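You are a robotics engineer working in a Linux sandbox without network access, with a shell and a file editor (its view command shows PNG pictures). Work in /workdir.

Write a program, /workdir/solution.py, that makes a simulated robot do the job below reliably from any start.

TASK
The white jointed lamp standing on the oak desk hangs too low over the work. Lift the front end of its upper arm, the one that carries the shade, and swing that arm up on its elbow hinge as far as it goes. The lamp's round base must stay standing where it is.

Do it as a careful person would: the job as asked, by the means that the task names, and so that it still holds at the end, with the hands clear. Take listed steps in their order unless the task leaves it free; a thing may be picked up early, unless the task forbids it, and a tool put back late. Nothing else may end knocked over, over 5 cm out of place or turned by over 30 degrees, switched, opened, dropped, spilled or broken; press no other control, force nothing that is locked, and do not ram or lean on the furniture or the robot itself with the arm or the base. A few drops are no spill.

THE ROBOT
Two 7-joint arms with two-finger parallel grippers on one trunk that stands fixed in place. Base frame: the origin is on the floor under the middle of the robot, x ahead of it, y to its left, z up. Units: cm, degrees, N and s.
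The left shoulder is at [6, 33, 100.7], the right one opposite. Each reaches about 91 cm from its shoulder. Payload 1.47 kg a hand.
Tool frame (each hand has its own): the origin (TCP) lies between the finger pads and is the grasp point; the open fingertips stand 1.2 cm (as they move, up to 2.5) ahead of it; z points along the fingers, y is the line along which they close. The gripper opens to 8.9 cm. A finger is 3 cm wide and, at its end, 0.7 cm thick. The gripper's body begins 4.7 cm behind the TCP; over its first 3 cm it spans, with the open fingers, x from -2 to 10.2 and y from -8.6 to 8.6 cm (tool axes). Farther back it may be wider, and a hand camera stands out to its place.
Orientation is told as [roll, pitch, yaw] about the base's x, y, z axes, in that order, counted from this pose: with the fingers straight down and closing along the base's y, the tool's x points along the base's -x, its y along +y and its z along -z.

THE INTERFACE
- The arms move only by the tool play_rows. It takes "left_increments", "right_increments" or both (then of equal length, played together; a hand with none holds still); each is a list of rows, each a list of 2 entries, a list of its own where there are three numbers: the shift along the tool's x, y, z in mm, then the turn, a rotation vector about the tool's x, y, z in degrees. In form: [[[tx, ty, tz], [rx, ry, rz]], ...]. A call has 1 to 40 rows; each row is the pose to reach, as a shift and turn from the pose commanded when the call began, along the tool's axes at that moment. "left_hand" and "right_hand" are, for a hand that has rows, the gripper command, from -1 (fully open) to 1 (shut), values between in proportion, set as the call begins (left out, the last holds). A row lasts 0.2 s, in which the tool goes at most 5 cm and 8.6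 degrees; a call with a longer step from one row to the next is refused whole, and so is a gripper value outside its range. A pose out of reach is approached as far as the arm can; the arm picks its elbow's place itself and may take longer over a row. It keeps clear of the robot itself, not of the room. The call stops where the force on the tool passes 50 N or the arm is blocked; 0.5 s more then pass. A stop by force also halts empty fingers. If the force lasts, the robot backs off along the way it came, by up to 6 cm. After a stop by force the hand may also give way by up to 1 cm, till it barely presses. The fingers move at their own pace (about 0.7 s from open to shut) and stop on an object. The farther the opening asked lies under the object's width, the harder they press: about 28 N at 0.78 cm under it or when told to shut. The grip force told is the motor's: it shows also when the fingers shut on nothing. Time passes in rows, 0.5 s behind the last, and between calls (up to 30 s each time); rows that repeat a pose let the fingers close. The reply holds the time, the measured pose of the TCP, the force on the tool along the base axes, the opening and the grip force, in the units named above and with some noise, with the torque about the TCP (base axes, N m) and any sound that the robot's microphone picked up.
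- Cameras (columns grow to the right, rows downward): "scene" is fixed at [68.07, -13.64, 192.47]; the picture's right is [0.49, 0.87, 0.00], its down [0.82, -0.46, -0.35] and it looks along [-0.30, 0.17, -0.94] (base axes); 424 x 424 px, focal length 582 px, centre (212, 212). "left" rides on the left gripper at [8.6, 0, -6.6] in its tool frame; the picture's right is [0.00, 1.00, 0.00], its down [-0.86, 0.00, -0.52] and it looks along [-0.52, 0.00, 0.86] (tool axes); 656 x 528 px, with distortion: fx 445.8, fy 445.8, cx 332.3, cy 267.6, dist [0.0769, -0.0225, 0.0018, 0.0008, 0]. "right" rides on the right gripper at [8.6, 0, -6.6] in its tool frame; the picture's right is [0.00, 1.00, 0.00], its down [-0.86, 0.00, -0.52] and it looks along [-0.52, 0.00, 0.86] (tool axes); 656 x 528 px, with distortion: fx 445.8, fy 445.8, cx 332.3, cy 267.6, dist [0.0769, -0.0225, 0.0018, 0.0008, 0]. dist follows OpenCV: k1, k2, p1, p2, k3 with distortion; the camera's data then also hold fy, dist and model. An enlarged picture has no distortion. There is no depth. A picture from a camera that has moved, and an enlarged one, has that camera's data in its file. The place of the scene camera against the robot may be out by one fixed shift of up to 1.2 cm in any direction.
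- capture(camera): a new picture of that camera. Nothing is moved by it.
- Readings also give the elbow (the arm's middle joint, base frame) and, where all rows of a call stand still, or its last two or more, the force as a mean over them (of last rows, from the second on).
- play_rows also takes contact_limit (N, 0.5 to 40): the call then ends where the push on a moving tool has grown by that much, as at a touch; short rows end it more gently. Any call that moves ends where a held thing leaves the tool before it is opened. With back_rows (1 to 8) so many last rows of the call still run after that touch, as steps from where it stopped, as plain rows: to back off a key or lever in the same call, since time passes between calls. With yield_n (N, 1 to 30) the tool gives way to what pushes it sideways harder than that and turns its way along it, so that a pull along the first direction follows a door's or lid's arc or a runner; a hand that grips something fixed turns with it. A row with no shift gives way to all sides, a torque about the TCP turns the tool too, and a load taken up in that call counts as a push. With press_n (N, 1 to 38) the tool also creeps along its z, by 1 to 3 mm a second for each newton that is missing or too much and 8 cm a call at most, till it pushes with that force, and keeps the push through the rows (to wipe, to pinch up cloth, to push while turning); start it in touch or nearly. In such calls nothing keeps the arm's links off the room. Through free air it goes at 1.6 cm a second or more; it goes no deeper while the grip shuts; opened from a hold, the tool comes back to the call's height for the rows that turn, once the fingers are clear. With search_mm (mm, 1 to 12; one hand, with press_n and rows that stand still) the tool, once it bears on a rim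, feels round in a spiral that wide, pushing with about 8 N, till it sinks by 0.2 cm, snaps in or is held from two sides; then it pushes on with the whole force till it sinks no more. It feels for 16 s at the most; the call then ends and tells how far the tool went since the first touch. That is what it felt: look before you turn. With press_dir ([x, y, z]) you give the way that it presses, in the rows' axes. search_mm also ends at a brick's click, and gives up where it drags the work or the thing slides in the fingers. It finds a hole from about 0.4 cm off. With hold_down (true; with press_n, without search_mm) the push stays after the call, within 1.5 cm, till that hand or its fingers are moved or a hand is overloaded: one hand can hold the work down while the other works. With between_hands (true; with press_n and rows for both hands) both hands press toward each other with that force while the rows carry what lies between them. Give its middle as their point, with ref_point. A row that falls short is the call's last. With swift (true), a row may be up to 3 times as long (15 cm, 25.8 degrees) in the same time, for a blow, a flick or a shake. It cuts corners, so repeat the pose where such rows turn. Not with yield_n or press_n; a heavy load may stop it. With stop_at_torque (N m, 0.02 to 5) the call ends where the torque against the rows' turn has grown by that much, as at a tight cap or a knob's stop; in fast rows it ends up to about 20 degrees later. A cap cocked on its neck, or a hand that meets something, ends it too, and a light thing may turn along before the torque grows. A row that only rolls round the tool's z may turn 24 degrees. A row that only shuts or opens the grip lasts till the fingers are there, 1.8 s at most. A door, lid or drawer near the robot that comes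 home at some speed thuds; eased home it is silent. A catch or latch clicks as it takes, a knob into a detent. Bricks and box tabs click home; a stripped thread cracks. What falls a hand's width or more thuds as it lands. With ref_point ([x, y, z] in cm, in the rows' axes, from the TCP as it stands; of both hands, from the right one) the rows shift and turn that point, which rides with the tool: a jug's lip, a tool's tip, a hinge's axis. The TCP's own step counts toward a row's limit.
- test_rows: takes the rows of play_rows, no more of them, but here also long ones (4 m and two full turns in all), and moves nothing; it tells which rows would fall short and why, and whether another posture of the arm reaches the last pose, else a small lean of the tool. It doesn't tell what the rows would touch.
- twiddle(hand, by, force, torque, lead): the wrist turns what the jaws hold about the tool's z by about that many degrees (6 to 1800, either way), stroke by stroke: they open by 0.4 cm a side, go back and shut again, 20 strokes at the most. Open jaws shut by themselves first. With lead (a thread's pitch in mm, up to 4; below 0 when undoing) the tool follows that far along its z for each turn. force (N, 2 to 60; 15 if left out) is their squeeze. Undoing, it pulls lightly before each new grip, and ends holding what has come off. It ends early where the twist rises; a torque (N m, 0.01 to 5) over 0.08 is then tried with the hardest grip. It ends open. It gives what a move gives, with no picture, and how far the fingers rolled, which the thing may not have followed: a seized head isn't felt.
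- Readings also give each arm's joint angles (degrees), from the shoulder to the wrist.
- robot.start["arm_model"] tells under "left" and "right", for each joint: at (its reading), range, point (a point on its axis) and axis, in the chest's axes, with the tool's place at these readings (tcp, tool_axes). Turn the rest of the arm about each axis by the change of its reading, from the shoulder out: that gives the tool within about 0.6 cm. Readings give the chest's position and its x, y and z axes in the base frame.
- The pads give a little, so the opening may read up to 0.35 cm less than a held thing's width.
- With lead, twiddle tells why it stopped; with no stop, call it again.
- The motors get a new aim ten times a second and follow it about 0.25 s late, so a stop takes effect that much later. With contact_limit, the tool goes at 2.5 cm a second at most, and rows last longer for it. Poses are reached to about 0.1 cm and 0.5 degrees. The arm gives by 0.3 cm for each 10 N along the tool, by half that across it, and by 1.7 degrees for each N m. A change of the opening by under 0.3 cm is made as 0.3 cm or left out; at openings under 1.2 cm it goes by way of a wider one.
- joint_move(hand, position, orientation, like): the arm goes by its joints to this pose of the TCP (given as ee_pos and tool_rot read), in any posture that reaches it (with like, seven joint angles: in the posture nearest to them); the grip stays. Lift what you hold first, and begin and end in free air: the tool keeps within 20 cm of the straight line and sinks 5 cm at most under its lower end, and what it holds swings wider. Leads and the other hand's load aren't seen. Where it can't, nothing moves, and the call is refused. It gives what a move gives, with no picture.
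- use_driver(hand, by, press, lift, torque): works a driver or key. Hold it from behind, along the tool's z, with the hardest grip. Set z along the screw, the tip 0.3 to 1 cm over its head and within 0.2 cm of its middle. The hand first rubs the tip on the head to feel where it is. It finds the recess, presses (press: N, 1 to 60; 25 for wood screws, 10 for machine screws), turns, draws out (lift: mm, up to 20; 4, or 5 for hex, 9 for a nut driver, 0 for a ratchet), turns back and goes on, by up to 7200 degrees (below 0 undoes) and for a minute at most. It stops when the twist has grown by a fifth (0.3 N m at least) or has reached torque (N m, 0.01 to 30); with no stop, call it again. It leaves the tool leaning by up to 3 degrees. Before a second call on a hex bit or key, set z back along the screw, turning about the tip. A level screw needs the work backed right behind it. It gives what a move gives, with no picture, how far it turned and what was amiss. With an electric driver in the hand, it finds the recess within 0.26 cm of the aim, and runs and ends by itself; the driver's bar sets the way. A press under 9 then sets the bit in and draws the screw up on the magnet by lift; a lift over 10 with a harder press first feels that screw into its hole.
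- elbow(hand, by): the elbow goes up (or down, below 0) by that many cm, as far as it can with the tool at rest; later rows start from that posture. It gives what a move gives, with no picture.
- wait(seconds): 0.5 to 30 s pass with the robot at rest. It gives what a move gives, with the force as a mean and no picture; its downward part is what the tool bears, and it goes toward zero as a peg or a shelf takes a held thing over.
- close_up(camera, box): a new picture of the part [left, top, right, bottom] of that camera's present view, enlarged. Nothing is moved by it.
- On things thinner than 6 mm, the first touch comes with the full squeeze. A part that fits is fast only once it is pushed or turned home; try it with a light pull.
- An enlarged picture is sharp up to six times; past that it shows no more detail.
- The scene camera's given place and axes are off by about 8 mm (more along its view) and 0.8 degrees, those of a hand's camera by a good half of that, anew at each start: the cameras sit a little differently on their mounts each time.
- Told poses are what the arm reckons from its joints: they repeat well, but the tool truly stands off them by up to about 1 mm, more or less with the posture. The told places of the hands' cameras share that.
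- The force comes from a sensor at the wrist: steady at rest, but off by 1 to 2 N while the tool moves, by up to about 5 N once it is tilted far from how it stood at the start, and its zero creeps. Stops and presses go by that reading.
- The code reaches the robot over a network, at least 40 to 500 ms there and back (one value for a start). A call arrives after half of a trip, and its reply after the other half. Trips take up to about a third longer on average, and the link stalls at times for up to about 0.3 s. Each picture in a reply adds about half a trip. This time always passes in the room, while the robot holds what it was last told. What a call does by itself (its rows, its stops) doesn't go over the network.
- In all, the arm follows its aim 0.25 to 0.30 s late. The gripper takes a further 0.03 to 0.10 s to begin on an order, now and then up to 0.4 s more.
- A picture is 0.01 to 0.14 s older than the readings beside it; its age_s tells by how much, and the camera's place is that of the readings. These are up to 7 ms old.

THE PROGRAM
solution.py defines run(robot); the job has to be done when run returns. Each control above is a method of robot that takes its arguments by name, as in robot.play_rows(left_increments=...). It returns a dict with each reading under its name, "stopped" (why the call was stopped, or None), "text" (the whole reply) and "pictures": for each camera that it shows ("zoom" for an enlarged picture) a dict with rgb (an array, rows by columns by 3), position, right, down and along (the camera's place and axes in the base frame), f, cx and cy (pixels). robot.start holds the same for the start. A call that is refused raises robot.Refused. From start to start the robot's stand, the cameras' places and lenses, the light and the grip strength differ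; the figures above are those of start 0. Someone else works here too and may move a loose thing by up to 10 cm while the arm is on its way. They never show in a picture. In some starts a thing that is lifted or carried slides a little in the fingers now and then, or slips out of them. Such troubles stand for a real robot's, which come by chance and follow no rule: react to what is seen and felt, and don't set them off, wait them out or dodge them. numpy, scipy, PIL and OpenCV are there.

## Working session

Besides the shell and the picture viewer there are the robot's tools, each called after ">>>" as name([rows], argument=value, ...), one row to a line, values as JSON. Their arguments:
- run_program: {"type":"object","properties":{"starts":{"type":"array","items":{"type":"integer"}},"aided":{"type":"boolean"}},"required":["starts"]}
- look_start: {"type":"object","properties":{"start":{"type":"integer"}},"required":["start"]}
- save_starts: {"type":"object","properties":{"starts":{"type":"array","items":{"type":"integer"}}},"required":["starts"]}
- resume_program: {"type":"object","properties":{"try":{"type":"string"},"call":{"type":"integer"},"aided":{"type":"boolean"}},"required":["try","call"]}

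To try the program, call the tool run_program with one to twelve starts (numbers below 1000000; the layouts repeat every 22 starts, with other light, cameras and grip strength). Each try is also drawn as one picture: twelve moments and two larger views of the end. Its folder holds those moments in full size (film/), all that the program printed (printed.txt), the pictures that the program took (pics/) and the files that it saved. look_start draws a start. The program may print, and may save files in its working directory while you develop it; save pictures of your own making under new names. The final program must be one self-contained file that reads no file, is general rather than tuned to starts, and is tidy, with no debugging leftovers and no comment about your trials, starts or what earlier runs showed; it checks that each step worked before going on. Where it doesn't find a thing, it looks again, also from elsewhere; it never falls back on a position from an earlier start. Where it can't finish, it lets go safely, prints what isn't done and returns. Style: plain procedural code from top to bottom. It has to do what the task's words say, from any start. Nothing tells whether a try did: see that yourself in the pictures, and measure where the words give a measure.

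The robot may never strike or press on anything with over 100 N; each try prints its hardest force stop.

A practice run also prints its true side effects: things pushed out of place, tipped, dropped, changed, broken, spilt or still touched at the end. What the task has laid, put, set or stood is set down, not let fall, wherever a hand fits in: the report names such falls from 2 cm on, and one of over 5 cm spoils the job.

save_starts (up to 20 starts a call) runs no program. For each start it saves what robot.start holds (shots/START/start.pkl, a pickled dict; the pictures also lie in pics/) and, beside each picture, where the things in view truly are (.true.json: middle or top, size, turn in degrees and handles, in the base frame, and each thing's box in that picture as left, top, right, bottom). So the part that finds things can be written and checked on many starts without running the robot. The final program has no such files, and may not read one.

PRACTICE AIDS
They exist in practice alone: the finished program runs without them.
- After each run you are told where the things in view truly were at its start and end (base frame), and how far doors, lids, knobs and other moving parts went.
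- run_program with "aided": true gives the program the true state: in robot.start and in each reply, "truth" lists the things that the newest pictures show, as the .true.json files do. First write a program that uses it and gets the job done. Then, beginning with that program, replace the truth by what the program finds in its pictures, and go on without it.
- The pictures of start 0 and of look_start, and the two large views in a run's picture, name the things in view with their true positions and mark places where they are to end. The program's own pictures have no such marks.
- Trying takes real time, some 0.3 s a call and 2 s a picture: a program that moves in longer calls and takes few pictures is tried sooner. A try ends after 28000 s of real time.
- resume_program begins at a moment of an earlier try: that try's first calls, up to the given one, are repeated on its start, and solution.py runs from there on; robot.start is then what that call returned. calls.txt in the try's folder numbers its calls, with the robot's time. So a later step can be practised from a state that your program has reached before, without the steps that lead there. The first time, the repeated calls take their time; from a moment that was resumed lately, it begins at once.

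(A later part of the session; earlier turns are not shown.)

>>> run_program(starts=[100,211,322,437,548,659,770,885,996,1107,1218,1333])

```text
start 100: the program ran to its end; ended at 150 s after 142 calls; force stops 0; side effects: none; picture: runs/017_start100/film.png
truly, at the start (base frame, cm): upper lamp arm middle [62.9, -7.5, 115.2], turned to -0.0 degrees (shut 0.0, open 40.0); lamp button middle [52.4, -20.2, 120.9], slid to -0.0 (shut 0.0, open 0.3); lamp shade middle [52.4, -20.2, 111.3], turned to -0.0 degrees (shut 0.0, open 45.0)
truly, at the end (base frame, cm): upper lamp arm middle [65.6, -4.1, 122.7], turned to 40.0 degrees (shut 0.0, open 40.0); lamp shade middle [55.8, -15.6, 130.3], turned to -0.0 degrees (shut 0.0, open 45.0); lamp button middle [59.8, -10.9, 137.7], slid to -0.0 (shut 0.0, open 0.3); lower lamp arm middle [70.3, 1.4, 98.3], turned to 0.1 degrees (shut 0.0, open 20.0)
truly, parts that move: upper lamp arm turns from 0 (shut) to 40 (open) degrees: -0 at the start, -0 to 40 on the way, 40 at the end; lamp button slides from 0 (shut) to 3 (open) mm: -0 at the start, -0 to -0 on the way, -0 at the end; lamp shade turns from 0 (shut) to 45 (open) degrees: -0 at the start, -0 to -0 on the way, -0 at the end; lower lamp arm turns from 0 (shut) to 20 (open) degrees: 0.1 at the start, 0 to 0.2 on the way, 0.1 at the end; left speaker power switch turns from -11 (shut) to 11 (open) degrees: -11 at the start, -11 to -11 on the way, -11 at the end; lamp post turns from -60 (shut) to 60 (open) degrees: -0 at the start, -0.1 to 0.2 on the way, 0.1 at the end; monitor screen turns from 0 (shut) to 12 (open) degrees: -0 at the start, -0 to -0 on the way, -0 at the end
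Done: the upper arm is up at its stop, and the base stands where it stood.

start 211: the program ran to its end; ended at 134 s after 138 calls; force stops 0; side effects: none; picture: runs/017_start211/film.png
truly, at the start (base frame, cm): upper lamp arm middle [67.9, -2.5, 115.2], turned to -0.0 degrees (shut 0.0, open 40.0); lamp button middle [57.3, -15.2, 120.9], slid to -0.0 (shut 0.0, open 0.3); lamp shade middle [57.4, -15.2, 111.3], turned to -0.0 degrees (shut 0.0, open 45.0)
truly, at the end (base frame, cm): upper lamp arm middle [70.7, 0.8, 122.7], turned to 40.0 degrees (shut 0.0, open 40.0); lamp shade middle [61.0, -10.8, 130.4], turned to -0.0 degrees (shut 0.0, open 45.0); lamp button middle [65.0, -6.1, 137.7], slid to -0.0 (shut 0.0, open 0.3); lower lamp arm middle [75.4, 6.3, 98.3], turned to 0.0 degrees (shut 0.0, open 20.0)
truly, parts that move: upper lamp arm turns from 0 (shut) to 40 (open) degrees: -0 at the start, -0 to 40 on the way, 40 at the end; lamp button slides from 0 (shut) to 3 (open) mm: -0 at the start, -0 to -0 on the way, -0 at the end; lamp shade turns from 0 (shut) to 45 (open) degrees: -0 at the start, -0 to -0 on the way, -0 at the end; lower lamp arm turns from 0 (shut) to 20 (open) degrees: 0.1 at the start, 0 to 0.1 on the way, 0 at the end; left speaker power switch turns from -11 (shut) to 11 (open) degrees: -11 at the start, -11 to -11 on the way, -11 at the end; lamp post turns from -60 (shut) to 60 (open) degrees: -0 at the start, -0.2 to 0.2 on the way, 0 at the end; monitor screen turns from 0 (shut) to 12 (open) degrees: -0 at the start, -0 to -0 on the way, -0 at the end
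Done: the upper arm is up at its stop, and the base stands where it stood.

start 322: the program ran to its end; ended at 163 s after 136 calls; force stops 0; side effects: none; picture: runs/017_start322/film.png
truly, at the start (base frame, cm): upper lamp arm middle [62.9, -2.5, 115.2], turned to -0.0 degrees (shut 0.0, open 40.0); lamp button middle [52.3, -15.2, 120.9], slid to -0.0 (shut 0.0, open 0.3); lamp shade middle [52.4, -15.2, 111.3], turned to -0.0 degrees (shut 0.0, open 45.0)
truly, at the end (base frame, cm): upper lamp arm middle [65.9, 0.9, 122.7], turned to 40.0 degrees (shut 0.0, open 40.0); lamp button middle [60.2, -6.1, 137.7], slid to -0.0 (shut 0.0, open 0.3); lamp shade middle [56.3, -10.9, 130.3], turned to -0.0 degrees (shut 0.0, open 45.0); lower lamp arm middle [70.5, 6.5, 98.3], turned to 0.0 degrees (shut 0.0, open 20.0)
truly, parts that move: upper lamp arm turns from 0 (shut) to 40 (open) degrees: -0 at the start, -0 to 40 on the way, 40 at the end; lamp button slides from 0 (shut) to 3 (open) mm: -0 at the start, -0 to -0 on the way, -0 at the end; lamp shade turns from 0 (shut) to 45 (open) degrees: -0 at the start, -0 to -0 on the way, -0 at the end; lower lamp arm turns from 0 (shut) to 20 (open) degrees: 0.1 at the start, 0 to 0.2 on the way, 0 at the end; left speaker power switch turns from -11 (shut) to 11 (open) degrees: -11 at the start, -11 to -11 on the way, -11 at the end; lamp post turns from -60 (shut) to 60 (open) degrees: -0 at the start, -0.3 to 0.1 on the way, -0.1 at the end; monitor screen turns from 0 (shut) to 12 (open) degrees: -0 at the start, -0 to -0 on the way, -0 at the end
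Done: the upper arm is up at its stop, and the base stands where it stood.

start 437: the program ran to its end; ended at 160 s after 138 calls; force stops 0; side effects: none; picture: runs/017_start437/film.png
truly, at the start (base frame, cm): upper lamp arm middle [62.9, -2.5, 115.2], turned to -0.0 degrees (shut 0.0, open 40.0); lamp button middle [52.3, -15.2, 120.9], slid to -0.0 (shut 0.0, open 0.3); lamp shade middle [52.4, -15.2, 111.3], turned to -0.0 degrees (shut 0.0, open 45.0)
truly, at the end (base frame, cm): upper lamp arm middle [65.7, 0.9, 122.7], turned to 40.0 degrees (shut 0.0, open 40.0); lamp button middle [59.9, -5.9, 137.7], slid to -0.0 (shut 0.0, open 0.3); lamp shade middle [56.0, -10.6, 130.4], turned to -0.0 degrees (shut 0.0, open 45.0); lower lamp arm middle [70.4, 6.5, 98.3], turned to 0.0 degrees (shut 0.0, open 20.0)
truly, parts that move: upper lamp arm turns from 0 (shut) to 40 (open) degrees: -0 at the start, -0 to 40 on the way, 40 at the end; lamp button slides from 0 (shut) to 3 (open) mm: -0 at the start, -0 to -0 on the way, -0 at the end; lamp shade turns from 0 (shut) to 45 (open) degrees: -0 at the start, -0 to -0 on the way, -0 at the end; lower lamp arm turns from 0 (shut) to 20 (open) degrees: 0.1 at the start, 0 to 0.2 on the way, 0 at the end; left speaker power switch turns from -11 (shut) to 11 (open) degrees: -11 at the start, -11 to -11 on the way, -11 at the end; lamp post turns from -60 (shut) to 60 (open) degrees: -0 at the start, -0.1 to -0 on the way, -0.1 at the end; monitor screen turns from 0 (shut) to 12 (open) degrees: -0 at the start, -0 to -0 on the way, -0 at the end
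Done: the upper arm is up at its stop, and the base stands where it stood.

start 548: the program ran to its end; ended at 169 s after 138 calls; force stops 0; side effects: none; picture: runs/017_start548/film.png
truly, at the start (base frame, cm): upper lamp arm middle [62.9, -2.5, 115.2], turned to -0.0 degrees (shut 0.0, open 40.0); lamp button middle [52.3, -15.2, 120.9], slid to -0.0 (shut 0.0, open 0.3); lamp shade middle [52.4, -15.2, 111.3], turned to -0.0 degrees (shut 0.0, open 45.0)
truly, at the end (base frame, cm): upper lamp arm middle [65.8, 0.9, 122.7], turned to 40.0 degrees (shut 0.0, open 40.0); lamp button middle [60.1, -6.0, 137.7], slid to -0.0 (shut 0.0, open 0.3); lamp shade middle [56.2, -10.7, 130.3], turned to -0.0 degrees (shut 0.0, open 45.0); lower lamp arm middle [70.4, 6.5, 98.3], turned to 0.0 degrees (shut 0.0, open 20.0)
truly, parts that move: upper lamp arm turns from 0 (shut) to 40 (open) degrees: -0 at the start, -0 to 40 on the way, 40 at the end; lamp button slides from 0 (shut) to 3 (open) mm: -0 at the start, -0 to -0 on the way, -0 at the end; lamp shade turns from 0 (shut) to 45 (open) degrees: -0 at the start, -0 to -0 on the way, -0 at the end; lower lamp arm turns from 0 (shut) to 20 (open) degrees: 0.1 at the start, 0 to 0.1 on the way, 0 at the end; left speaker power switch turns from -11 (shut) to 11 (open) degrees: -11 at the start, -11 to -11 on the way, -11 at the end; lamp post turns from -60 (shut) to 60 (open) degrees: -0 at the start, -0.1 to 0.1 on the way, 0.1 at the end; monitor screen turns from 0 (shut) to 12 (open) degrees: -0 at the start, -0 to -0 on the way, -0 at the end
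Done: the upper arm is up at its stop, and the base stands where it stood.

start 659: the program ran to its end; ended at 155 s after 136 calls; force stops 0; side effects: none; picture: runs/017_start659/film.png
truly, at the start (base frame, cm): upper lamp arm middle [62.9, -2.5, 115.2], turned to -0.0 degrees (shut 0.0, open 40.0); lamp button middle [52.3, -15.2, 120.9], slid to -0.0 (shut 0.0, open 0.3); lamp shade middle [52.4, -15.2, 111.3], turned to -0.0 degrees (shut 0.0, open 45.0)
truly, at the end (base frame, cm): upper lamp arm middle [65.8, 0.9, 122.7], turned to 40.0 degrees (shut 0.0, open 40.0); lamp button middle [60.0, -5.9, 137.7], slid to -0.0 (shut 0.0, open 0.3); lamp shade middle [56.1, -10.6, 130.4], turned to -0.0 degrees (shut 0.0, open 45.0); lower lamp arm middle [70.4, 6.5, 98.3], turned to 0.0 degrees (shut 0.0, open 20.0)
truly, parts that move: upper lamp arm turns from 0 (shut) to 40 (open) degrees: -0 at the start, -0 to 40 on the way, 40 at the end; lamp button slides from 0 (shut) to 3 (open) mm: -0 at the start, -0 to -0 on the way, -0 at the end; lamp shade turns from 0 (shut) to 45 (open) degrees: -0 at the start, -0 to -0 on the way, -0 at the end; lower lamp arm turns from 0 (shut) to 20 (open) degrees: 0.1 at the start, 0 to 0.3 on the way, 0 at the end; left speaker power switch turns from -11 (shut) to 11 (open) degrees: -11 at the start, -11 to -11 on the way, -11 at the end; lamp post turns from -60 (shut) to 60 (open) degrees: -0 at the start, -0.1 to 0.1 on the way, -0 at the end; monitor screen turns from 0 (shut) to 12 (open) degrees: -0 at the start, -0 to -0 on the way, -0 at the end
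Done: the upper arm is up at its stop, and the base stands where it stood.

start 770: the program ran to its end; ended at 165 s after 134 calls; force stops 0; side effects: none; picture: runs/017_start770/film.png
truly, at the start (base frame, cm): upper lamp arm middle [62.9, -7.5, 115.2], turned to -0.0 degrees (shut 0.0, open 40.0); lamp button middle [52.3, -20.2, 120.9], slid to -0.0 (shut 0.0, open 0.3); lamp shade middle [52.4, -20.2, 111.3], turned to -0.0 degrees (shut 0.0, open 45.0)
truly, at the end (base frame, cm): upper lamp arm middle [65.7, -4.1, 122.7], turned to 40.0 degrees (shut 0.0, open 40.0); lamp shade middle [56.0, -15.6, 130.4], turned to -0.0 degrees (shut 0.0, open 45.0); lamp button middle [59.9, -10.9, 137.7], slid to -0.0 (shut 0.0, open 0.3); lower lamp arm middle [70.4, 1.5, 98.3], turned to 0.0 degrees (shut 0.0, open 20.0)
truly, parts that move: upper lamp arm turns from 0 (shut) to 40 (open) degrees: -0 at the start, -0 to 40 on the way, 40 at the end; lamp button slides from 0 (shut) to 3 (open) mm: -0 at the start, -0 to -0 on the way, -0 at the end; lamp shade turns from 0 (shut) to 45 (open) degrees: -0 at the start, -0 to -0 on the way, -0 at the end; lower lamp arm turns from 0 (shut) to 20 (open) degrees: 0.1 at the start, 0 to 0.2 on the way, 0 at the end; left speaker power switch turns from -11 (shut) to 11 (open) degrees: -11 at the start, -11 to -11 on the way, -11 at the end; lamp post turns from -60 (shut) to 60 (open) degrees: -0 at the start, -0 to 0.2 on the way, 0.2 at the end; monitor screen turns from 0 (shut) to 12 (open) degrees: -0 at the start, -0 to -0 on the way, -0 at the end
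Done: the upper arm is up at its stop, and the base stands where it stood.

start 885: the program ran to its end; ended at 193 s after 132 calls; force stops 0; side effects: none; picture: runs/017_start885/film.png
truly, at the start (base frame, cm): upper lamp arm middle [62.9, -2.5, 115.2], turned to -0.0 degrees (shut 0.0, open 40.0); lamp button middle [52.3, -15.2, 120.9], slid to -0.0 (shut 0.0, open 0.3); lamp shade middle [52.4, -15.2, 111.3], turned to -0.0 degrees (shut 0.0, open 45.0)
truly, at the end (base frame, cm): upper lamp arm middle [65.8, 0.9, 122.7], turned to 40.0 degrees (shut 0.0, open 40.0); lamp button middle [60.0, -6.0, 137.7], slid to -0.0 (shut 0.0, open 0.3); lamp shade middle [56.1, -10.7, 130.4], turned to -0.0 degrees (shut 0.0, open 45.0); lower lamp arm middle [70.4, 6.4, 98.3], turned to 0.0 degrees (shut 0.0, open 20.0)
truly, parts that move: upper lamp arm turns from 0 (shut) to 40 (open) degrees: -0 at the start, -0 to 40 on the way, 40 at the end; lamp button slides from 0 (shut) to 3 (open) mm: -0 at the start, -0 to -0 on the way, -0 at the end; lamp shade turns from 0 (shut) to 45 (open) degrees: -0 at the start, -0 to -0 on the way, -0 at the end; lower lamp arm turns from 0 (shut) to 20 (open) degrees: 0.1 at the start, 0 to 0.1 on the way, 0 at the end; left speaker power switch turns from -11 (shut) to 11 (open) degrees: -11 at the start, -11 to -11 on the way, -11 at the end; lamp post turns from -60 (shut) to 60 (open) degrees: -0 at the start, -0.2 to 0.3 on the way, 0.2 at the end; monitor screen turns from 0 (shut) to 12 (open) degrees: -0 at the start, -0 to -0 on the way, -0 at the end
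Done: the upper arm is up at its stop, and the base stands where it stood.

start 996: the program ran to its end; ended at 146 s after 134 calls; force stops 0; side effects: none; picture: runs/017_start996/film.png
truly, at the start (base frame, cm): upper lamp arm middle [62.9, -7.5, 115.2], turned to -0.0 degrees (shut 0.0, open 40.0); lamp button middle [52.3, -20.2, 120.9], slid to -0.0 (shut 0.0, open 0.3); lamp shade middle [52.4, -20.2, 111.3], turned to -0.0 degrees (shut 0.0, open 45.0)
truly, at the end (base frame, cm): upper lamp arm middle [65.8, -4.0, 122.7], turned to 40.0 degrees (shut 0.0, open 40.0); lamp button middle [60.0, -10.9, 137.7], slid to -0.0 (shut 0.0, open 0.3); lamp shade middle [56.1, -15.7, 130.4], turned to -0.0 degrees (shut 0.0, open 45.0); lower lamp arm middle [70.4, 1.5, 98.3], turned to 0.0 degrees (shut 0.0, open 20.0)
truly, parts that move: upper lamp arm turns from 0 (shut) to 40 (open) degrees: -0 at the start, -0 to 40 on the way, 40 at the end; lamp button slides from 0 (shut) to 3 (open) mm: -0 at the start, -0 to -0 on the way, -0 at the end; lamp shade turns from 0 (shut) to 45 (open) degrees: -0 at the start, -0 to -0 on the way, -0 at the end; lower lamp arm turns from 0 (shut) to 20 (open) degrees: 0.1 at the start, 0 to 0.2 on the way, 0 at the end; left speaker power switch turns from -11 (shut) to 11 (open) degrees: -11 at the start, -11 to -11 on the way, -11 at the end; lamp post turns from -60 (shut) to 60 (open) degrees: -0 at the start, -0.1 to 0.2 on the way, 0 at the end; monitor screen turns from 0 (shut) to 12 (open) degrees: -0 at the start, -0 to -0 on the way, -0 at the end
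Done: the upper arm is up at its stop, and the base stands where it stood.

start 1107: the program ran to its end; ended at 145 s after 130 calls; force stops 0; side effects: none; picture: runs/017_start1107/film.png
truly, at the start (base frame, cm): upper lamp arm middle [67.9, -2.5, 115.2], turned to -0.0 degrees (shut 0.0, open 40.0); lamp button middle [57.3, -15.2, 120.9], slid to -0.0 (shut 0.0, open 0.3); lamp shade middle [57.4, -15.2, 111.3], turned to -0.0 degrees (shut 0.0, open 45.0)
truly, at the end (base frame, cm): upper lamp arm middle [70.8, 0.8, 122.7], turned to 40.0 degrees (shut 0.0, open 40.0); lamp button middle [65.1, -6.1, 137.7], slid to -0.0 (shut 0.0, open 0.3); lamp shade middle [61.1, -10.9, 130.3], turned to -0.0 degrees (shut 0.0, open 45.0); lower lamp arm middle [75.4, 6.4, 98.3], turned to 0.0 degrees (shut 0.0, open 20.0)
truly, parts that move: upper lamp arm turns from 0 (shut) to 40 (open) degrees: -0 at the start, -0 to 40 on the way, 40 at the end; lamp button slides from 0 (shut) to 3 (open) mm: -0 at the start, -0 to -0 on the way, -0 at the end; lamp shade turns from 0 (shut) to 45 (open) degrees: -0 at the start, -0 to -0 on the way, -0 at the end; lower lamp arm turns from 0 (shut) to 20 (open) degrees: 0.1 at the start, 0 to 0.1 on the way, 0 at the end; left speaker power switch turns from -11 (shut) to 11 (open) degrees: -11 at the start, -11 to -11 on the way, -11 at the end; lamp post turns from -60 (shut) to 60 (open) degrees: -0 at the start, -0.3 to -0 on the way, -0.2 at the end; monitor screen turns from 0 (shut) to 12 (open) degrees: -0 at the start, -0 to -0 on the way, -0 at the end
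Done: the upper arm is up at its stop, and the base stands where it stood.

start 1218: the program ran to its end; ended at 132 s after 132 calls; force stops 0; side effects: none; picture: runs/017_start1218/film.png
truly, at the start (base frame, cm): upper lamp arm middle [62.9, -2.5, 115.2], turned to -0.0 degrees (shut 0.0, open 40.0); lamp button middle [52.3, -15.2, 120.9], slid to -0.0 (shut 0.0, open 0.3); lamp shade middle [52.4, -15.2, 111.3], turned to -0.0 degrees (shut 0.0, open 45.0)
truly, at the end (base frame, cm): upper lamp arm middle [65.8, 0.9, 122.7], turned to 40.0 degrees (shut 0.0, open 40.0); lamp shade middle [56.1, -10.7, 130.3], turned to -0.0 degrees (shut 0.0, open 45.0); lamp button middle [60.0, -6.0, 137.7], slid to -0.0 (shut 0.0, open 0.3); lower lamp arm middle [70.4, 6.5, 98.3], turned to 0.0 degrees (shut 0.0, open 20.0)
truly, parts that move: upper lamp arm turns from 0 (shut) to 40 (open) degrees: -0 at the start, -0 to 40 on the way, 40 at the end; lamp button slides from 0 (shut) to 3 (open) mm: -0 at the start, -0 to -0 on the way, -0 at the end; lamp shade turns from 0 (shut) to 45 (open) degrees: -0 at the start, -0 to -0 on the way, -0 at the end; lower lamp arm turns from 0 (shut) to 20 (open) degrees: 0.1 at the start, 0 to 0.1 on the way, 0 at the end; left speaker power switch turns from -11 (shut) to 11 (open) degrees: -11 at the start, -11 to -11 on the way, -11 at the end; lamp post turns from -60 (shut) to 60 (open) degrees: -0 at the start, -0.1 to 0.2 on the way, 0.2 at the end; monitor screen turns from 0 (shut) to 12 (open) degrees: -0 at the start, -0 to -0 on the way, -0 at the end
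Done: the upper arm is up at its stop, and the base stands where it stood.

start 1333: the program ran to its end; ended at 153 s after 136 calls; force stops 0; side effects: none; picture: runs/017_start1333/film.png
truly, at the start (base frame, cm): upper lamp arm middle [67.9, -2.5, 115.2], turned to -0.0 degrees (shut 0.0, open 40.0); lamp button middle [57.3, -15.2, 120.9], slid to -0.0 (shut 0.0, open 0.3); lamp shade middle [57.4, -15.2, 111.3], turned to -0.0 degrees (shut 0.0, open 45.0)
truly, at the end (base frame, cm): upper lamp arm middle [70.7, 0.9, 122.7], turned to 40.0 degrees (shut 0.0, open 40.0); lamp button middle [64.9, -6.0, 137.7], slid to -0.0 (shut 0.0, open 0.3); lamp shade middle [61.0, -10.7, 130.3], turned to -0.0 degrees (shut 0.0, open 45.0); lower lamp arm middle [75.4, 6.4, 98.3], turned to 0.0 degrees (shut 0.0, open 20.0)
truly, parts that move: upper lamp arm turns from 0 (shut) to 40 (open) degrees: -0 at the start, -0 to 40 on the way, 40 at the end; lamp button slides from 0 (shut) to 3 (open) mm: -0 at the start, -0 to -0 on the way, -0 at the end; lamp shade turns from 0 (shut) to 45 (open) degrees: -0 at the start, -0 to -0 on the way, -0 at the end; lower lamp arm turns from 0 (shut) to 20 (open) degrees: 0.1 at the start, 0 to 0.2 on the way, 0 at the end; left speaker power switch turns from -11 (shut) to 11 (open) degrees: -11 at the start, -11 to -11 on the way, -11 at the end; lamp post turns from -60 (shut) to 60 (open) degrees: -0 at the start, -0.2 to -0 on the way, -0.1 at the end; monitor screen turns from 0 (shut) to 12 (open) degrees: -0 at the start, -0 to -0 on the way, -0 at the end
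Done: the upper arm is up at its stop, and the base stands where it stood.
```

View /workdir/runs/017_start1333/film.png

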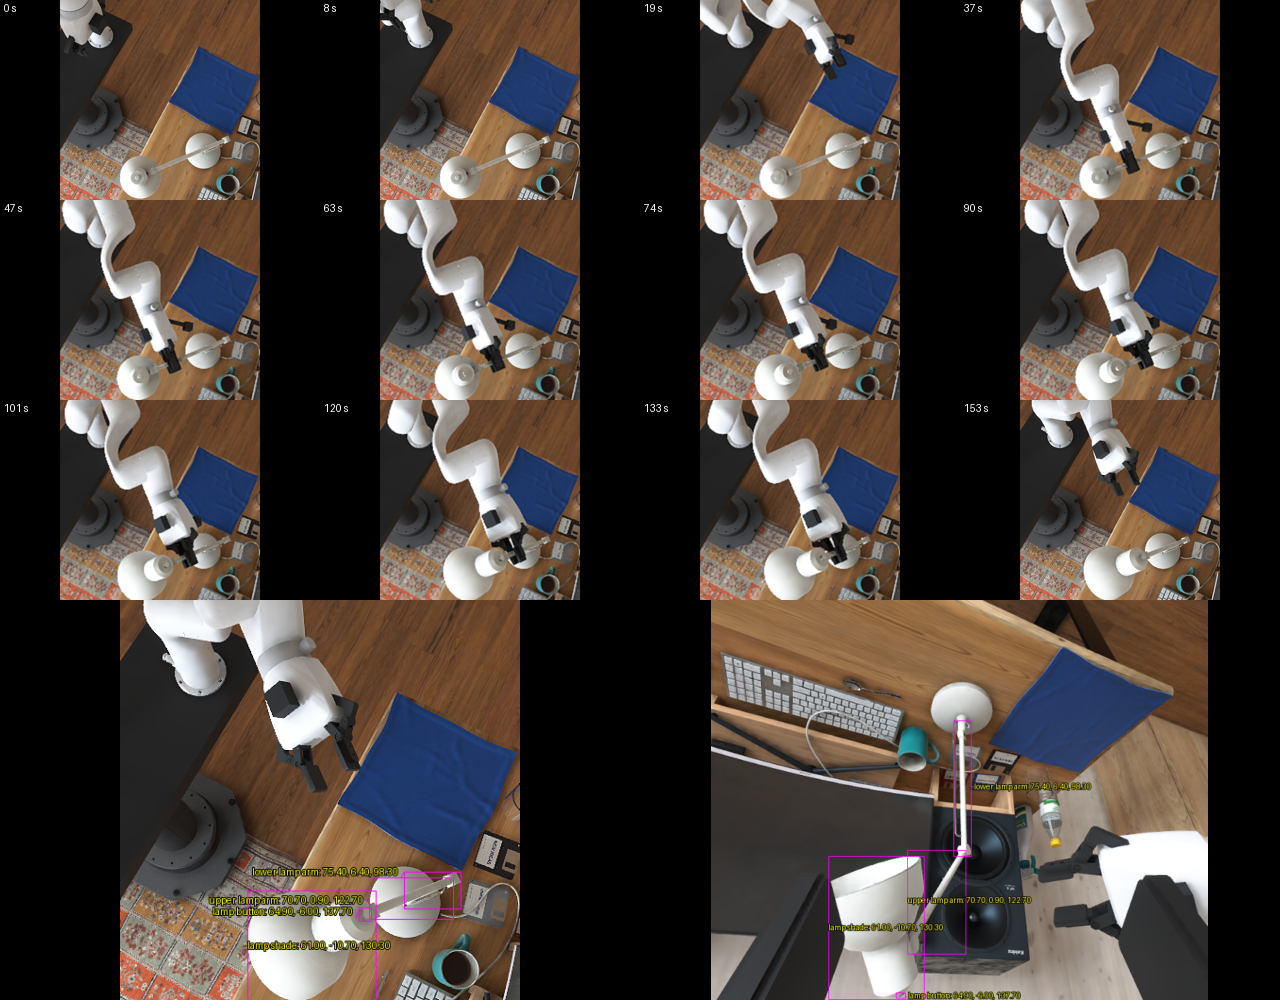

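>>> run_program(starts=[2003,3517,4810,12345,23456,34571,45682,56799,123450,345677,678901,912348])

```text
start 2003: the program ran to its end; ended at 149 s after 134 calls; force stops 0; side effects: none; picture: runs/018_start2003/film.png
truly, at the start (base frame, cm): upper lamp arm middle [67.9, -2.5, 115.2], turned to -0.0 degrees (shut 0.0, open 40.0); lamp button middle [57.3, -15.2, 120.9], slid to -0.0 (shut 0.0, open 0.3); lamp shade middle [57.4, -15.2, 111.3], turned to -0.0 degrees (shut 0.0, open 45.0)
truly, at the end (base frame, cm): upper lamp arm middle [70.7, 1.0, 122.7], turned to 40.0 degrees (shut 0.0, open 40.0); lamp shade middle [60.9, -10.5, 130.4], turned to -0.0 degrees (shut 0.0, open 45.0); lamp button middle [64.9, -5.9, 137.7], slid to -0.0 (shut 0.0, open 0.3); lower lamp arm middle [75.4, 6.5, 98.3], turned to 0.0 degrees (shut 0.0, open 20.0)
truly, parts that move: upper lamp arm turns from 0 (shut) to 40 (open) degrees: -0 at the start, -0 to 40 on the way, 40 at the end; lamp button slides from 0 (shut) to 3 (open) mm: -0 at the start, -0 to -0 on the way, -0 at the end; lamp shade turns from 0 (shut) to 45 (open) degrees: -0 at the start, -0 to -0 on the way, -0 at the end; lower lamp arm turns from 0 (shut) to 20 (open) degrees: 0.1 at the start, 0 to 0.1 on the way, 0 at the end; left speaker power switch turns from -11 (shut) to 11 (open) degrees: -11 at the start, -11 to -11 on the way, -11 at the end; lamp post turns from -60 (shut) to 60 (open) degrees: -0 at the start, -0.1 to 0.1 on the way, -0.1 at the end; monitor screen turns from 0 (shut) to 12 (open) degrees: -0 at the start, -0 to -0 on the way, -0 at the end
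Done: the upper arm is up at its stop, and the base stands where it stood.

start 3517: the program ran to its end; ended at 150 s after 130 calls; force stops 0; side effects: none; picture: runs/018_start3517/film.png
truly, at the start (base frame, cm): upper lamp arm middle [62.9, -2.5, 115.2], turned to -0.0 degrees (shut 0.0, open 40.0); lamp button middle [52.3, -15.2, 120.9], slid to -0.0 (shut 0.0, open 0.3); lamp shade middle [52.4, -15.2, 111.3], turned to -0.0 degrees (shut 0.0, open 45.0)
truly, at the end (base frame, cm): upper lamp arm middle [65.8, 0.9, 122.7], turned to 40.0 degrees (shut 0.0, open 40.0); lamp button middle [60.1, -6.0, 137.7], slid to -0.0 (shut 0.0, open 0.3); lamp shade middle [56.2, -10.7, 130.3], turned to -0.0 degrees (shut 0.0, open 45.0); lower lamp arm middle [70.4, 6.5, 98.3], turned to 0.0 degrees (shut 0.0, open 20.0)
truly, parts that move: upper lamp arm turns from 0 (shut) to 40 (open) degrees: -0 at the start, -0 to 40 on the way, 40 at the end; lamp button slides from 0 (shut) to 3 (open) mm: -0 at the start, -0 to -0 on the way, -0 at the end; lamp shade turns from 0 (shut) to 45 (open) degrees: -0 at the start, -0 to -0 on the way, -0 at the end; lower lamp arm turns from 0 (shut) to 20 (open) degrees: 0.1 at the start, 0 to 0.2 on the way, 0 at the end; left speaker power switch turns from -11 (shut) to 11 (open) degrees: -11 at the start, -11 to -11 on the way, -11 at the end; lamp post turns from -60 (shut) to 60 (open) degrees: -0 at the start, -0.3 to -0 on the way, -0 at the end; monitor screen turns from 0 (shut) to 12 (open) degrees: -0 at the start, -0 to -0 on the way, -0 at the end
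Done: the upper arm is up at its stop, and the base stands where it stood.

start 4810: the program ran to its end; ended at 147 s after 136 calls; force stops 0; side effects: none; picture: runs/018_start4810/film.png
truly, at the start (base frame, cm): upper lamp arm middle [62.9, -2.5, 115.2], turned to -0.0 degrees (shut 0.0, open 40.0); lamp button middle [52.3, -15.2, 120.9], slid to -0.0 (shut 0.0, open 0.3); lamp shade middle [52.4, -15.2, 111.3], turned to -0.0 degrees (shut 0.0, open 45.0)
truly, at the end (base frame, cm): upper lamp arm middle [65.8, 0.7, 122.6], turned to 40.0 degrees (shut 0.0, open 40.0); lamp button middle [60.1, -6.3, 137.6], slid to -0.0 (shut 0.0, open 0.3); lamp shade middle [56.2, -11.0, 130.3], turned to -0.0 degrees (shut 0.0, open 45.0); lower lamp arm middle [70.3, 6.3, 98.3], turned to 0.1 degrees (shut 0.0, open 20.0)
truly, parts that move: upper lamp arm turns from 0 (shut) to 40 (open) degrees: -0 at the start, -0 to 40 on the way, 40 at the end; lamp button slides from 0 (shut) to 3 (open) mm: -0 at the start, -0 to -0 on the way, -0 at the end; lamp shade turns from 0 (shut) to 45 (open) degrees: -0 at the start, -0 to -0 on the way, -0 at the end; lower lamp arm turns from 0 (shut) to 20 (open) degrees: 0.1 at the start, 0 to 0.2 on the way, 0.1 at the end; left speaker power switch turns from -11 (shut) to 11 (open) degrees: -11 at the start, -11 to -11 on the way, -11 at the end; lamp post turns from -60 (shut) to 60 (open) degrees: -0 at the start, -0.2 to 0.2 on the way, 0.2 at the end; monitor screen turns from 0 (shut) to 12 (open) degrees: -0 at the start, -0 to -0 on the way, -0 at the end
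Done: the upper arm is up at its stop, and the base stands where it stood.

start 12345: the program ran to its end; ended at 144 s after 132 calls; force stops 0; side effects: none; picture: runs/018_start12345/film.png
truly, at the start (base frame, cm): upper lamp arm middle [62.9, -7.5, 115.2], turned to -0.0 degrees (shut 0.0, open 40.0); lamp button middle [52.3, -20.2, 120.9], slid to -0.0 (shut 0.0, open 0.3); lamp shade middle [52.4, -20.2, 111.3], turned to -0.0 degrees (shut 0.0, open 45.0)
truly, at the end (base frame, cm): upper lamp arm middle [65.8, -4.2, 122.7], turned to 40.0 degrees (shut 0.0, open 40.0); lamp button middle [60.2, -11.1, 137.7], slid to -0.0 (shut 0.0, open 0.3); lamp shade middle [56.3, -15.9, 130.4], turned to -0.0 degrees (shut 0.0, open 45.0); lower lamp arm middle [70.4, 1.5, 98.3], turned to 0.0 degrees (shut 0.0, open 20.0)
truly, parts that move: upper lamp arm turns from 0 (shut) to 40 (open) degrees: -0 at the start, -0 to 40 on the way, 40 at the end; lamp button slides from 0 (shut) to 3 (open) mm: -0 at the start, -0 to -0 on the way, -0 at the end; lamp shade turns from 0 (shut) to 45 (open) degrees: -0 at the start, -0 to -0 on the way, -0 at the end; lower lamp arm turns from 0 (shut) to 20 (open) degrees: 0.1 at the start, 0 to 0.2 on the way, 0 at the end; left speaker power switch turns from -11 (shut) to 11 (open) degrees: -11 at the start, -11 to -11 on the way, -11 at the end; lamp post turns from -60 (shut) to 60 (open) degrees: -0 at the start, -0 to 0.2 on the way, 0.2 at the end; monitor screen turns from 0 (shut) to 12 (open) degrees: -0 at the start, -0 to -0 on the way, -0 at the end
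Done: the upper arm is up at its stop, and the base stands where it stood.

start 23456: the program ran to its end; ended at 198 s after 134 calls; force stops 0; side effects: none; picture: runs/018_start23456/film.png
truly, at the start (base frame, cm): upper lamp arm middle [67.9, -2.5, 115.2], turned to -0.0 degrees (shut 0.0, open 40.0); lamp button middle [57.3, -15.2, 120.9], slid to -0.0 (shut 0.0, open 0.3); lamp shade middle [57.4, -15.2, 111.3], turned to -0.0 degrees (shut 0.0, open 45.0)
truly, at the end (base frame, cm): upper lamp arm middle [70.8, 0.9, 122.7], turned to 40.0 degrees (shut 0.0, open 40.0); lamp button middle [65.0, -6.0, 137.7], slid to -0.0 (shut 0.0, open 0.3); lamp shade middle [61.1, -10.7, 130.3], turned to -0.0 degrees (shut 0.0, open 45.0); lower lamp arm middle [75.4, 6.4, 98.3], turned to 0.0 degrees (shut 0.0, open 20.0)
truly, parts that move: upper lamp arm turns from 0 (shut) to 40 (open) degrees: -0 at the start, -0 to 40 on the way, 40 at the end; lamp button slides from 0 (shut) to 3 (open) mm: -0 at the start, -0 to -0 on the way, -0 at the end; lamp shade turns from 0 (shut) to 45 (open) degrees: -0 at the start, -0 to -0 on the way, -0 at the end; lower lamp arm turns from 0 (shut) to 20 (open) degrees: 0.1 at the start, 0 to 0.1 on the way, 0 at the end; left speaker power switch turns from -11 (shut) to 11 (open) degrees: -11 at the start, -11 to -11 on the way, -11 at the end; lamp post turns from -60 (shut) to 60 (open) degrees: -0 at the start, -0.3 to 0.2 on the way, 0.1 at the end; monitor screen turns from 0 (shut) to 12 (open) degrees: -0 at the start, -0 to -0 on the way, -0 at the end
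Done: the upper arm is up at its stop, and the base stands where it stood.

start 34571: the program ran to its end; ended at 155 s after 138 calls; force stops 0; side effects: none; picture: runs/018_start34571/film.png
truly, at the start (base frame, cm): upper lamp arm middle [62.9, -7.5, 115.2], turned to -0.0 degrees (shut 0.0, open 40.0); lamp button middle [52.3, -20.2, 120.9], slid to -0.0 (shut 0.0, open 0.3); lamp shade middle [52.4, -20.2, 111.3], turned to -0.0 degrees (shut 0.0, open 45.0)
truly, at the end (base frame, cm): upper lamp arm middle [65.8, -4.2, 122.7], turned to 40.0 degrees (shut 0.0, open 40.0); lamp button middle [60.0, -11.0, 137.7], slid to -0.0 (shut 0.0, open 0.3); lamp shade middle [56.0, -15.7, 130.3], turned to -0.0 degrees (shut 0.0, open 45.0); lower lamp arm middle [70.4, 1.4, 98.3], turned to 0.0 degrees (shut 0.0, open 20.0)
truly, parts that move: upper lamp arm turns from 0 (shut) to 40 (open) degrees: -0 at the start, -0 to 40 on the way, 40 at the end; lamp button slides from 0 (shut) to 3 (open) mm: -0 at the start, -0 to -0 on the way, -0 at the end; lamp shade turns from 0 (shut) to 45 (open) degrees: -0 at the start, -0 to -0 on the way, -0 at the end; lower lamp arm turns from 0 (shut) to 20 (open) degrees: 0.1 at the start, 0 to 0.3 on the way, 0 at the end; left speaker power switch turns from -11 (shut) to 11 (open) degrees: -11 at the start, -11 to -11 on the way, -11 at the end; lamp post turns from -60 (shut) to 60 (open) degrees: -0 at the start, -0.1 to 0.1 on the way, -0 at the end; monitor screen turns from 0 (shut) to 12 (open) degrees: -0 at the start, -0 to -0 on the way, -0 at the end
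Done: the upper arm is up at its stop, and the base stands where it stood.

start 45682: the program ran to its end; ended at 174 s after 130 calls; force stops 0; side effects: none; picture: runs/018_start45682/film.png
truly, at the start (base frame, cm): upper lamp arm middle [67.9, -2.5, 115.2], turned to -0.0 degrees (shut 0.0, open 40.0); lamp button middle [57.3, -15.2, 120.9], slid to -0.0 (shut 0.0, open 0.3); lamp shade middle [57.4, -15.2, 111.3], turned to -0.0 degrees (shut 0.0, open 45.0)
truly, at the end (base frame, cm): upper lamp arm middle [70.9, 0.8, 122.7], turned to 40.0 degrees (shut 0.0, open 40.0); lamp button middle [65.2, -6.1, 137.7], slid to -0.0 (shut 0.0, open 0.3); lamp shade middle [61.3, -10.9, 130.3], turned to -0.0 degrees (shut 0.0, open 45.0); lower lamp arm middle [75.5, 6.4, 98.3], turned to 0.0 degrees (shut 0.0, open 20.0)
truly, parts that move: upper lamp arm turns from 0 (shut) to 40 (open) degrees: -0 at the start, -0 to 40 on the way, 40 at the end; lamp button slides from 0 (shut) to 3 (open) mm: -0 at the start, -0 to -0 on the way, -0 at the end; lamp shade turns from 0 (shut) to 45 (open) degrees: -0 at the start, -0 to -0 on the way, -0 at the end; lower lamp arm turns from 0 (shut) to 20 (open) degrees: 0.1 at the start, 0 to 0.2 on the way, 0 at the end; left speaker power switch turns from -11 (shut) to 11 (open) degrees: -11 at the start, -11 to -11 on the way, -11 at the end; lamp post turns from -60 (shut) to 60 (open) degrees: -0 at the start, -0.3 to -0 on the way, -0.2 at the end; monitor screen turns from 0 (shut) to 12 (open) degrees: -0 at the start, -0 to -0 on the way, -0 at the end
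Done: the upper arm is up at its stop, and the base stands where it stood.

start 56799: the program ran to its end; ended at 140 s after 134 calls; force stops 0; side effects: none; picture: runs/018_start56799/film.png
truly, at the start (base frame, cm): upper lamp arm middle [62.9, -2.5, 115.2], turned to -0.0 degrees (shut 0.0, open 40.0); lamp button middle [52.3, -15.2, 120.9], slid to -0.0 (shut 0.0, open 0.3); lamp shade middle [52.4, -15.2, 111.3], turned to -0.0 degrees (shut 0.0, open 45.0)
truly, at the end (base frame, cm): upper lamp arm middle [65.8, 0.9, 122.7], turned to 40.0 degrees (shut 0.0, open 40.0); lamp button middle [60.1, -6.0, 137.7], slid to -0.0 (shut 0.0, open 0.3); lamp shade middle [56.1, -10.8, 130.4], turned to -0.0 degrees (shut 0.0, open 45.0); lower lamp arm middle [70.4, 6.4, 98.3], turned to 0.0 degrees (shut 0.0, open 20.0)
truly, parts that move: upper lamp arm turns from 0 (shut) to 40 (open) degrees: -0 at the start, -0 to 40 on the way, 40 at the end; lamp button slides from 0 (shut) to 3 (open) mm: -0 at the start, -0 to -0 on the way, -0 at the end; lamp shade turns from 0 (shut) to 45 (open) degrees: -0 at the start, -0 to -0 on the way, -0 at the end; lower lamp arm turns from 0 (shut) to 20 (open) degrees: 0.1 at the start, 0 to 0.1 on the way, 0 at the end; left speaker power switch turns from -11 (shut) to 11 (open) degrees: -11 at the start, -11 to -11 on the way, -11 at the end; lamp post turns from -60 (shut) to 60 (open) degrees: -0 at the start, -0.2 to -0 on the way, -0 at the end; monitor screen turns from 0 (shut) to 12 (open) degrees: -0 at the start, -0 to -0 on the way, -0 at the end
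Done: the upper arm is up at its stop, and the base stands where it stood.

start 123450: the program ran to its end; ended at 167 s after 136 calls; force stops 0; side effects: none; picture: runs/018_start123450/film.png
truly, at the start (base frame, cm): upper lamp arm middle [62.9, -2.5, 115.2], turned to -0.0 degrees (shut 0.0, open 40.0); lamp button middle [52.3, -15.2, 120.9], slid to -0.0 (shut 0.0, open 0.3); lamp shade middle [52.4, -15.2, 111.3], turned to -0.0 degrees (shut 0.0, open 45.0)
truly, at the end (base frame, cm): upper lamp arm middle [65.7, 0.8, 122.7], turned to 40.0 degrees (shut 0.0, open 40.0); lamp button middle [60.0, -6.1, 137.7], slid to -0.0 (shut 0.0, open 0.3); lamp shade middle [56.1, -10.8, 130.4], turned to -0.0 degrees (shut 0.0, open 45.0); lower lamp arm middle [70.3, 6.4, 98.3], turned to 0.0 degrees (shut 0.0, open 20.0)
truly, parts that move: upper lamp arm turns from 0 (shut) to 40 (open) degrees: -0 at the start, -0 to 40 on the way, 40 at the end; lamp button slides from 0 (shut) to 3 (open) mm: -0 at the start, -0 to -0 on the way, -0 at the end; lamp shade turns from 0 (shut) to 45 (open) degrees: -0 at the start, -0 to -0 on the way, -0 at the end; lower lamp arm turns from 0 (shut) to 20 (open) degrees: 0.1 at the start, 0 to 0.1 on the way, 0 at the end; left speaker power switch turns from -11 (shut) to 11 (open) degrees: -11 at the start, -11 to -11 on the way, -11 at the end; lamp post turns from -60 (shut) to 60 (open) degrees: -0 at the start, -0.2 to 0.2 on the way, 0.2 at the end; monitor screen turns from 0 (shut) to 12 (open) degrees: -0 at the start, -0 to -0 on the way, -0 at the end
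Done: the upper arm is up at its stop, and the base stands where it stood.

start 345677: the program ran to its end; ended at 153 s after 132 calls; force stops 0; side effects: none; picture: runs/018_start345677/film.png
truly, at the start (base frame, cm): upper lamp arm middle [67.9, -2.5, 115.2], turned to -0.0 degrees (shut 0.0, open 40.0); lamp button middle [57.3, -15.2, 120.9], slid to -0.0 (shut 0.0, open 0.3); lamp shade middle [57.4, -15.2, 111.3], turned to -0.0 degrees (shut 0.0, open 45.0)
truly, at the end (base frame, cm): upper lamp arm middle [70.8, 0.8, 122.7], turned to 40.0 degrees (shut 0.0, open 40.0); lamp button middle [65.1, -6.1, 137.7], slid to -0.0 (shut 0.0, open 0.3); lamp shade middle [61.3, -10.8, 130.4], turned to -0.0 degrees (shut 0.0, open 45.0); lower lamp arm middle [75.4, 6.4, 98.3], turned to 0.0 degrees (shut 0.0, open 20.0)
truly, parts that move: upper lamp arm turns from 0 (shut) to 40 (open) degrees: -0 at the start, -0 to 40 on the way, 40 at the end; lamp button slides from 0 (shut) to 3 (open) mm: -0 at the start, -0 to -0 on the way, -0 at the end; lamp shade turns from 0 (shut) to 45 (open) degrees: -0 at the start, -0 to -0 on the way, -0 at the end; lower lamp arm turns from 0 (shut) to 20 (open) degrees: 0.1 at the start, 0 to 0.1 on the way, 0 at the end; left speaker power switch turns from -11 (shut) to 11 (open) degrees: -11 at the start, -11 to -11 on the way, -11 at the end; lamp post turns from -60 (shut) to 60 (open) degrees: -0 at the start, -0.1 to 0.3 on the way, 0.3 at the end; monitor screen turns from 0 (shut) to 12 (open) degrees: -0 at the start, -0 to -0 on the way, -0 at the end
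Done: the upper arm is up at its stop, and the base stands where it stood.

start 678901: the program ran to its end; ended at 163 s after 136 calls; force stops 0; side effects: none; picture: runs/018_start678901/film.png
truly, at the start (base frame, cm): upper lamp arm middle [62.9, -7.5, 115.2], turned to -0.0 degrees (shut 0.0, open 40.0); lamp button middle [52.4, -20.2, 120.9], slid to -0.0 (shut 0.0, open 0.3); lamp shade middle [52.4, -20.2, 111.3], turned to -0.0 degrees (shut 0.0, open 45.0)
truly, at the end (base frame, cm): upper lamp arm middle [65.8, -4.1, 122.7], turned to 40.0 degrees (shut 0.0, open 40.0); lamp button middle [60.2, -11.1, 137.7], slid to -0.0 (shut 0.0, open 0.3); lamp shade middle [56.3, -15.9, 130.3], turned to -0.0 degrees (shut 0.0, open 45.0); lower lamp arm middle [70.4, 1.5, 98.3], turned to 0.0 degrees (shut 0.0, open 20.0)
truly, parts that move: upper lamp arm turns from 0 (shut) to 40 (open) degrees: -0 at the start, -0 to 40 on the way, 40 at the end; lamp button slides from 0 (shut) to 3 (open) mm: -0 at the start, -0 to -0 on the way, -0 at the end; lamp shade turns from 0 (shut) to 45 (open) degrees: -0 at the start, -0 to -0 on the way, -0 at the end; lower lamp arm turns from 0 (shut) to 20 (open) degrees: 0.1 at the start, 0 to 0.2 on the way, 0 at the end; left speaker power switch turns from -11 (shut) to 11 (open) degrees: -11 at the start, -11 to -11 on the way, -11 at the end; lamp post turns from -60 (shut) to 60 (open) degrees: -0 at the start, -0 to 0.3 on the way, 0.3 at the end; monitor screen turns from 0 (shut) to 12 (open) degrees: -0 at the start, -0 to -0 on the way, -0 at the end
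Done: the upper arm is up at its stop, and the base stands where it stood.

start 912348: the program ran to its end; ended at 141 s after 130 calls; force stops 0; side effects: none; picture: runs/018_start912348/film.png
truly, at the start (base frame, cm): upper lamp arm middle [62.9, -2.5, 115.2], turned to -0.0 degrees (shut 0.0, open 40.0); lamp button middle [52.3, -15.2, 120.9], slid to -0.0 (shut 0.0, open 0.3); lamp shade middle [52.4, -15.2, 111.3], turned to -0.0 degrees (shut 0.0, open 45.0)
truly, at the end (base frame, cm): upper lamp arm middle [65.8, 0.9, 122.7], turned to 40.0 degrees (shut 0.0, open 40.0); lamp button middle [60.1, -6.0, 137.7], slid to -0.0 (shut 0.0, open 0.3); lamp shade middle [56.2, -10.7, 130.4], turned to -0.0 degrees (shut 0.0, open 45.0); lower lamp arm middle [70.5, 6.5, 98.3], turned to 0.0 degrees (shut 0.0, open 20.0)
truly, parts that move: upper lamp arm turns from 0 (shut) to 40 (open) degrees: -0 at the start, -0 to 40 on the way, 40 at the end; lamp button slides from 0 (shut) to 3 (open) mm: -0 at the start, -0 to -0 on the way, -0 at the end; lamp shade turns from 0 (shut) to 45 (open) degrees: -0 at the start, -0 to -0 on the way, -0 at the end; lower lamp arm turns from 0 (shut) to 20 (open) degrees: 0.1 at the start, 0 to 0.1 on the way, 0 at the end; left speaker power switch turns from -11 (shut) to 11 (open) degrees: -11 at the start, -11 to -11 on the way, -11 at the end; lamp post turns from -60 (shut) to 60 (open) degrees: -0 at the start, -0.1 to 0.1 on the way, 0 at the end; monitor screen turns from 0 (shut) to 12 (open) degrees: -0 at the start, -0 to -0 on the way, -0 at the end
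Done: the upper arm is up at its stop, and the base stands where it stood.
```

```bash
cd /workdir && cmp solution.py runs/018_start912348/solution.py && cmp solution.py runs/017_start100/solution.py && echo same; grep -c -i -E 'note\(|debug|truth|open\(|pickle' solution.py; cat runs/01[78]_*/printed.txt | sort | uniq -c
```

```text
same
0
     24 Done: the upper arm is up at its stop, and the base stands where it stood.
```

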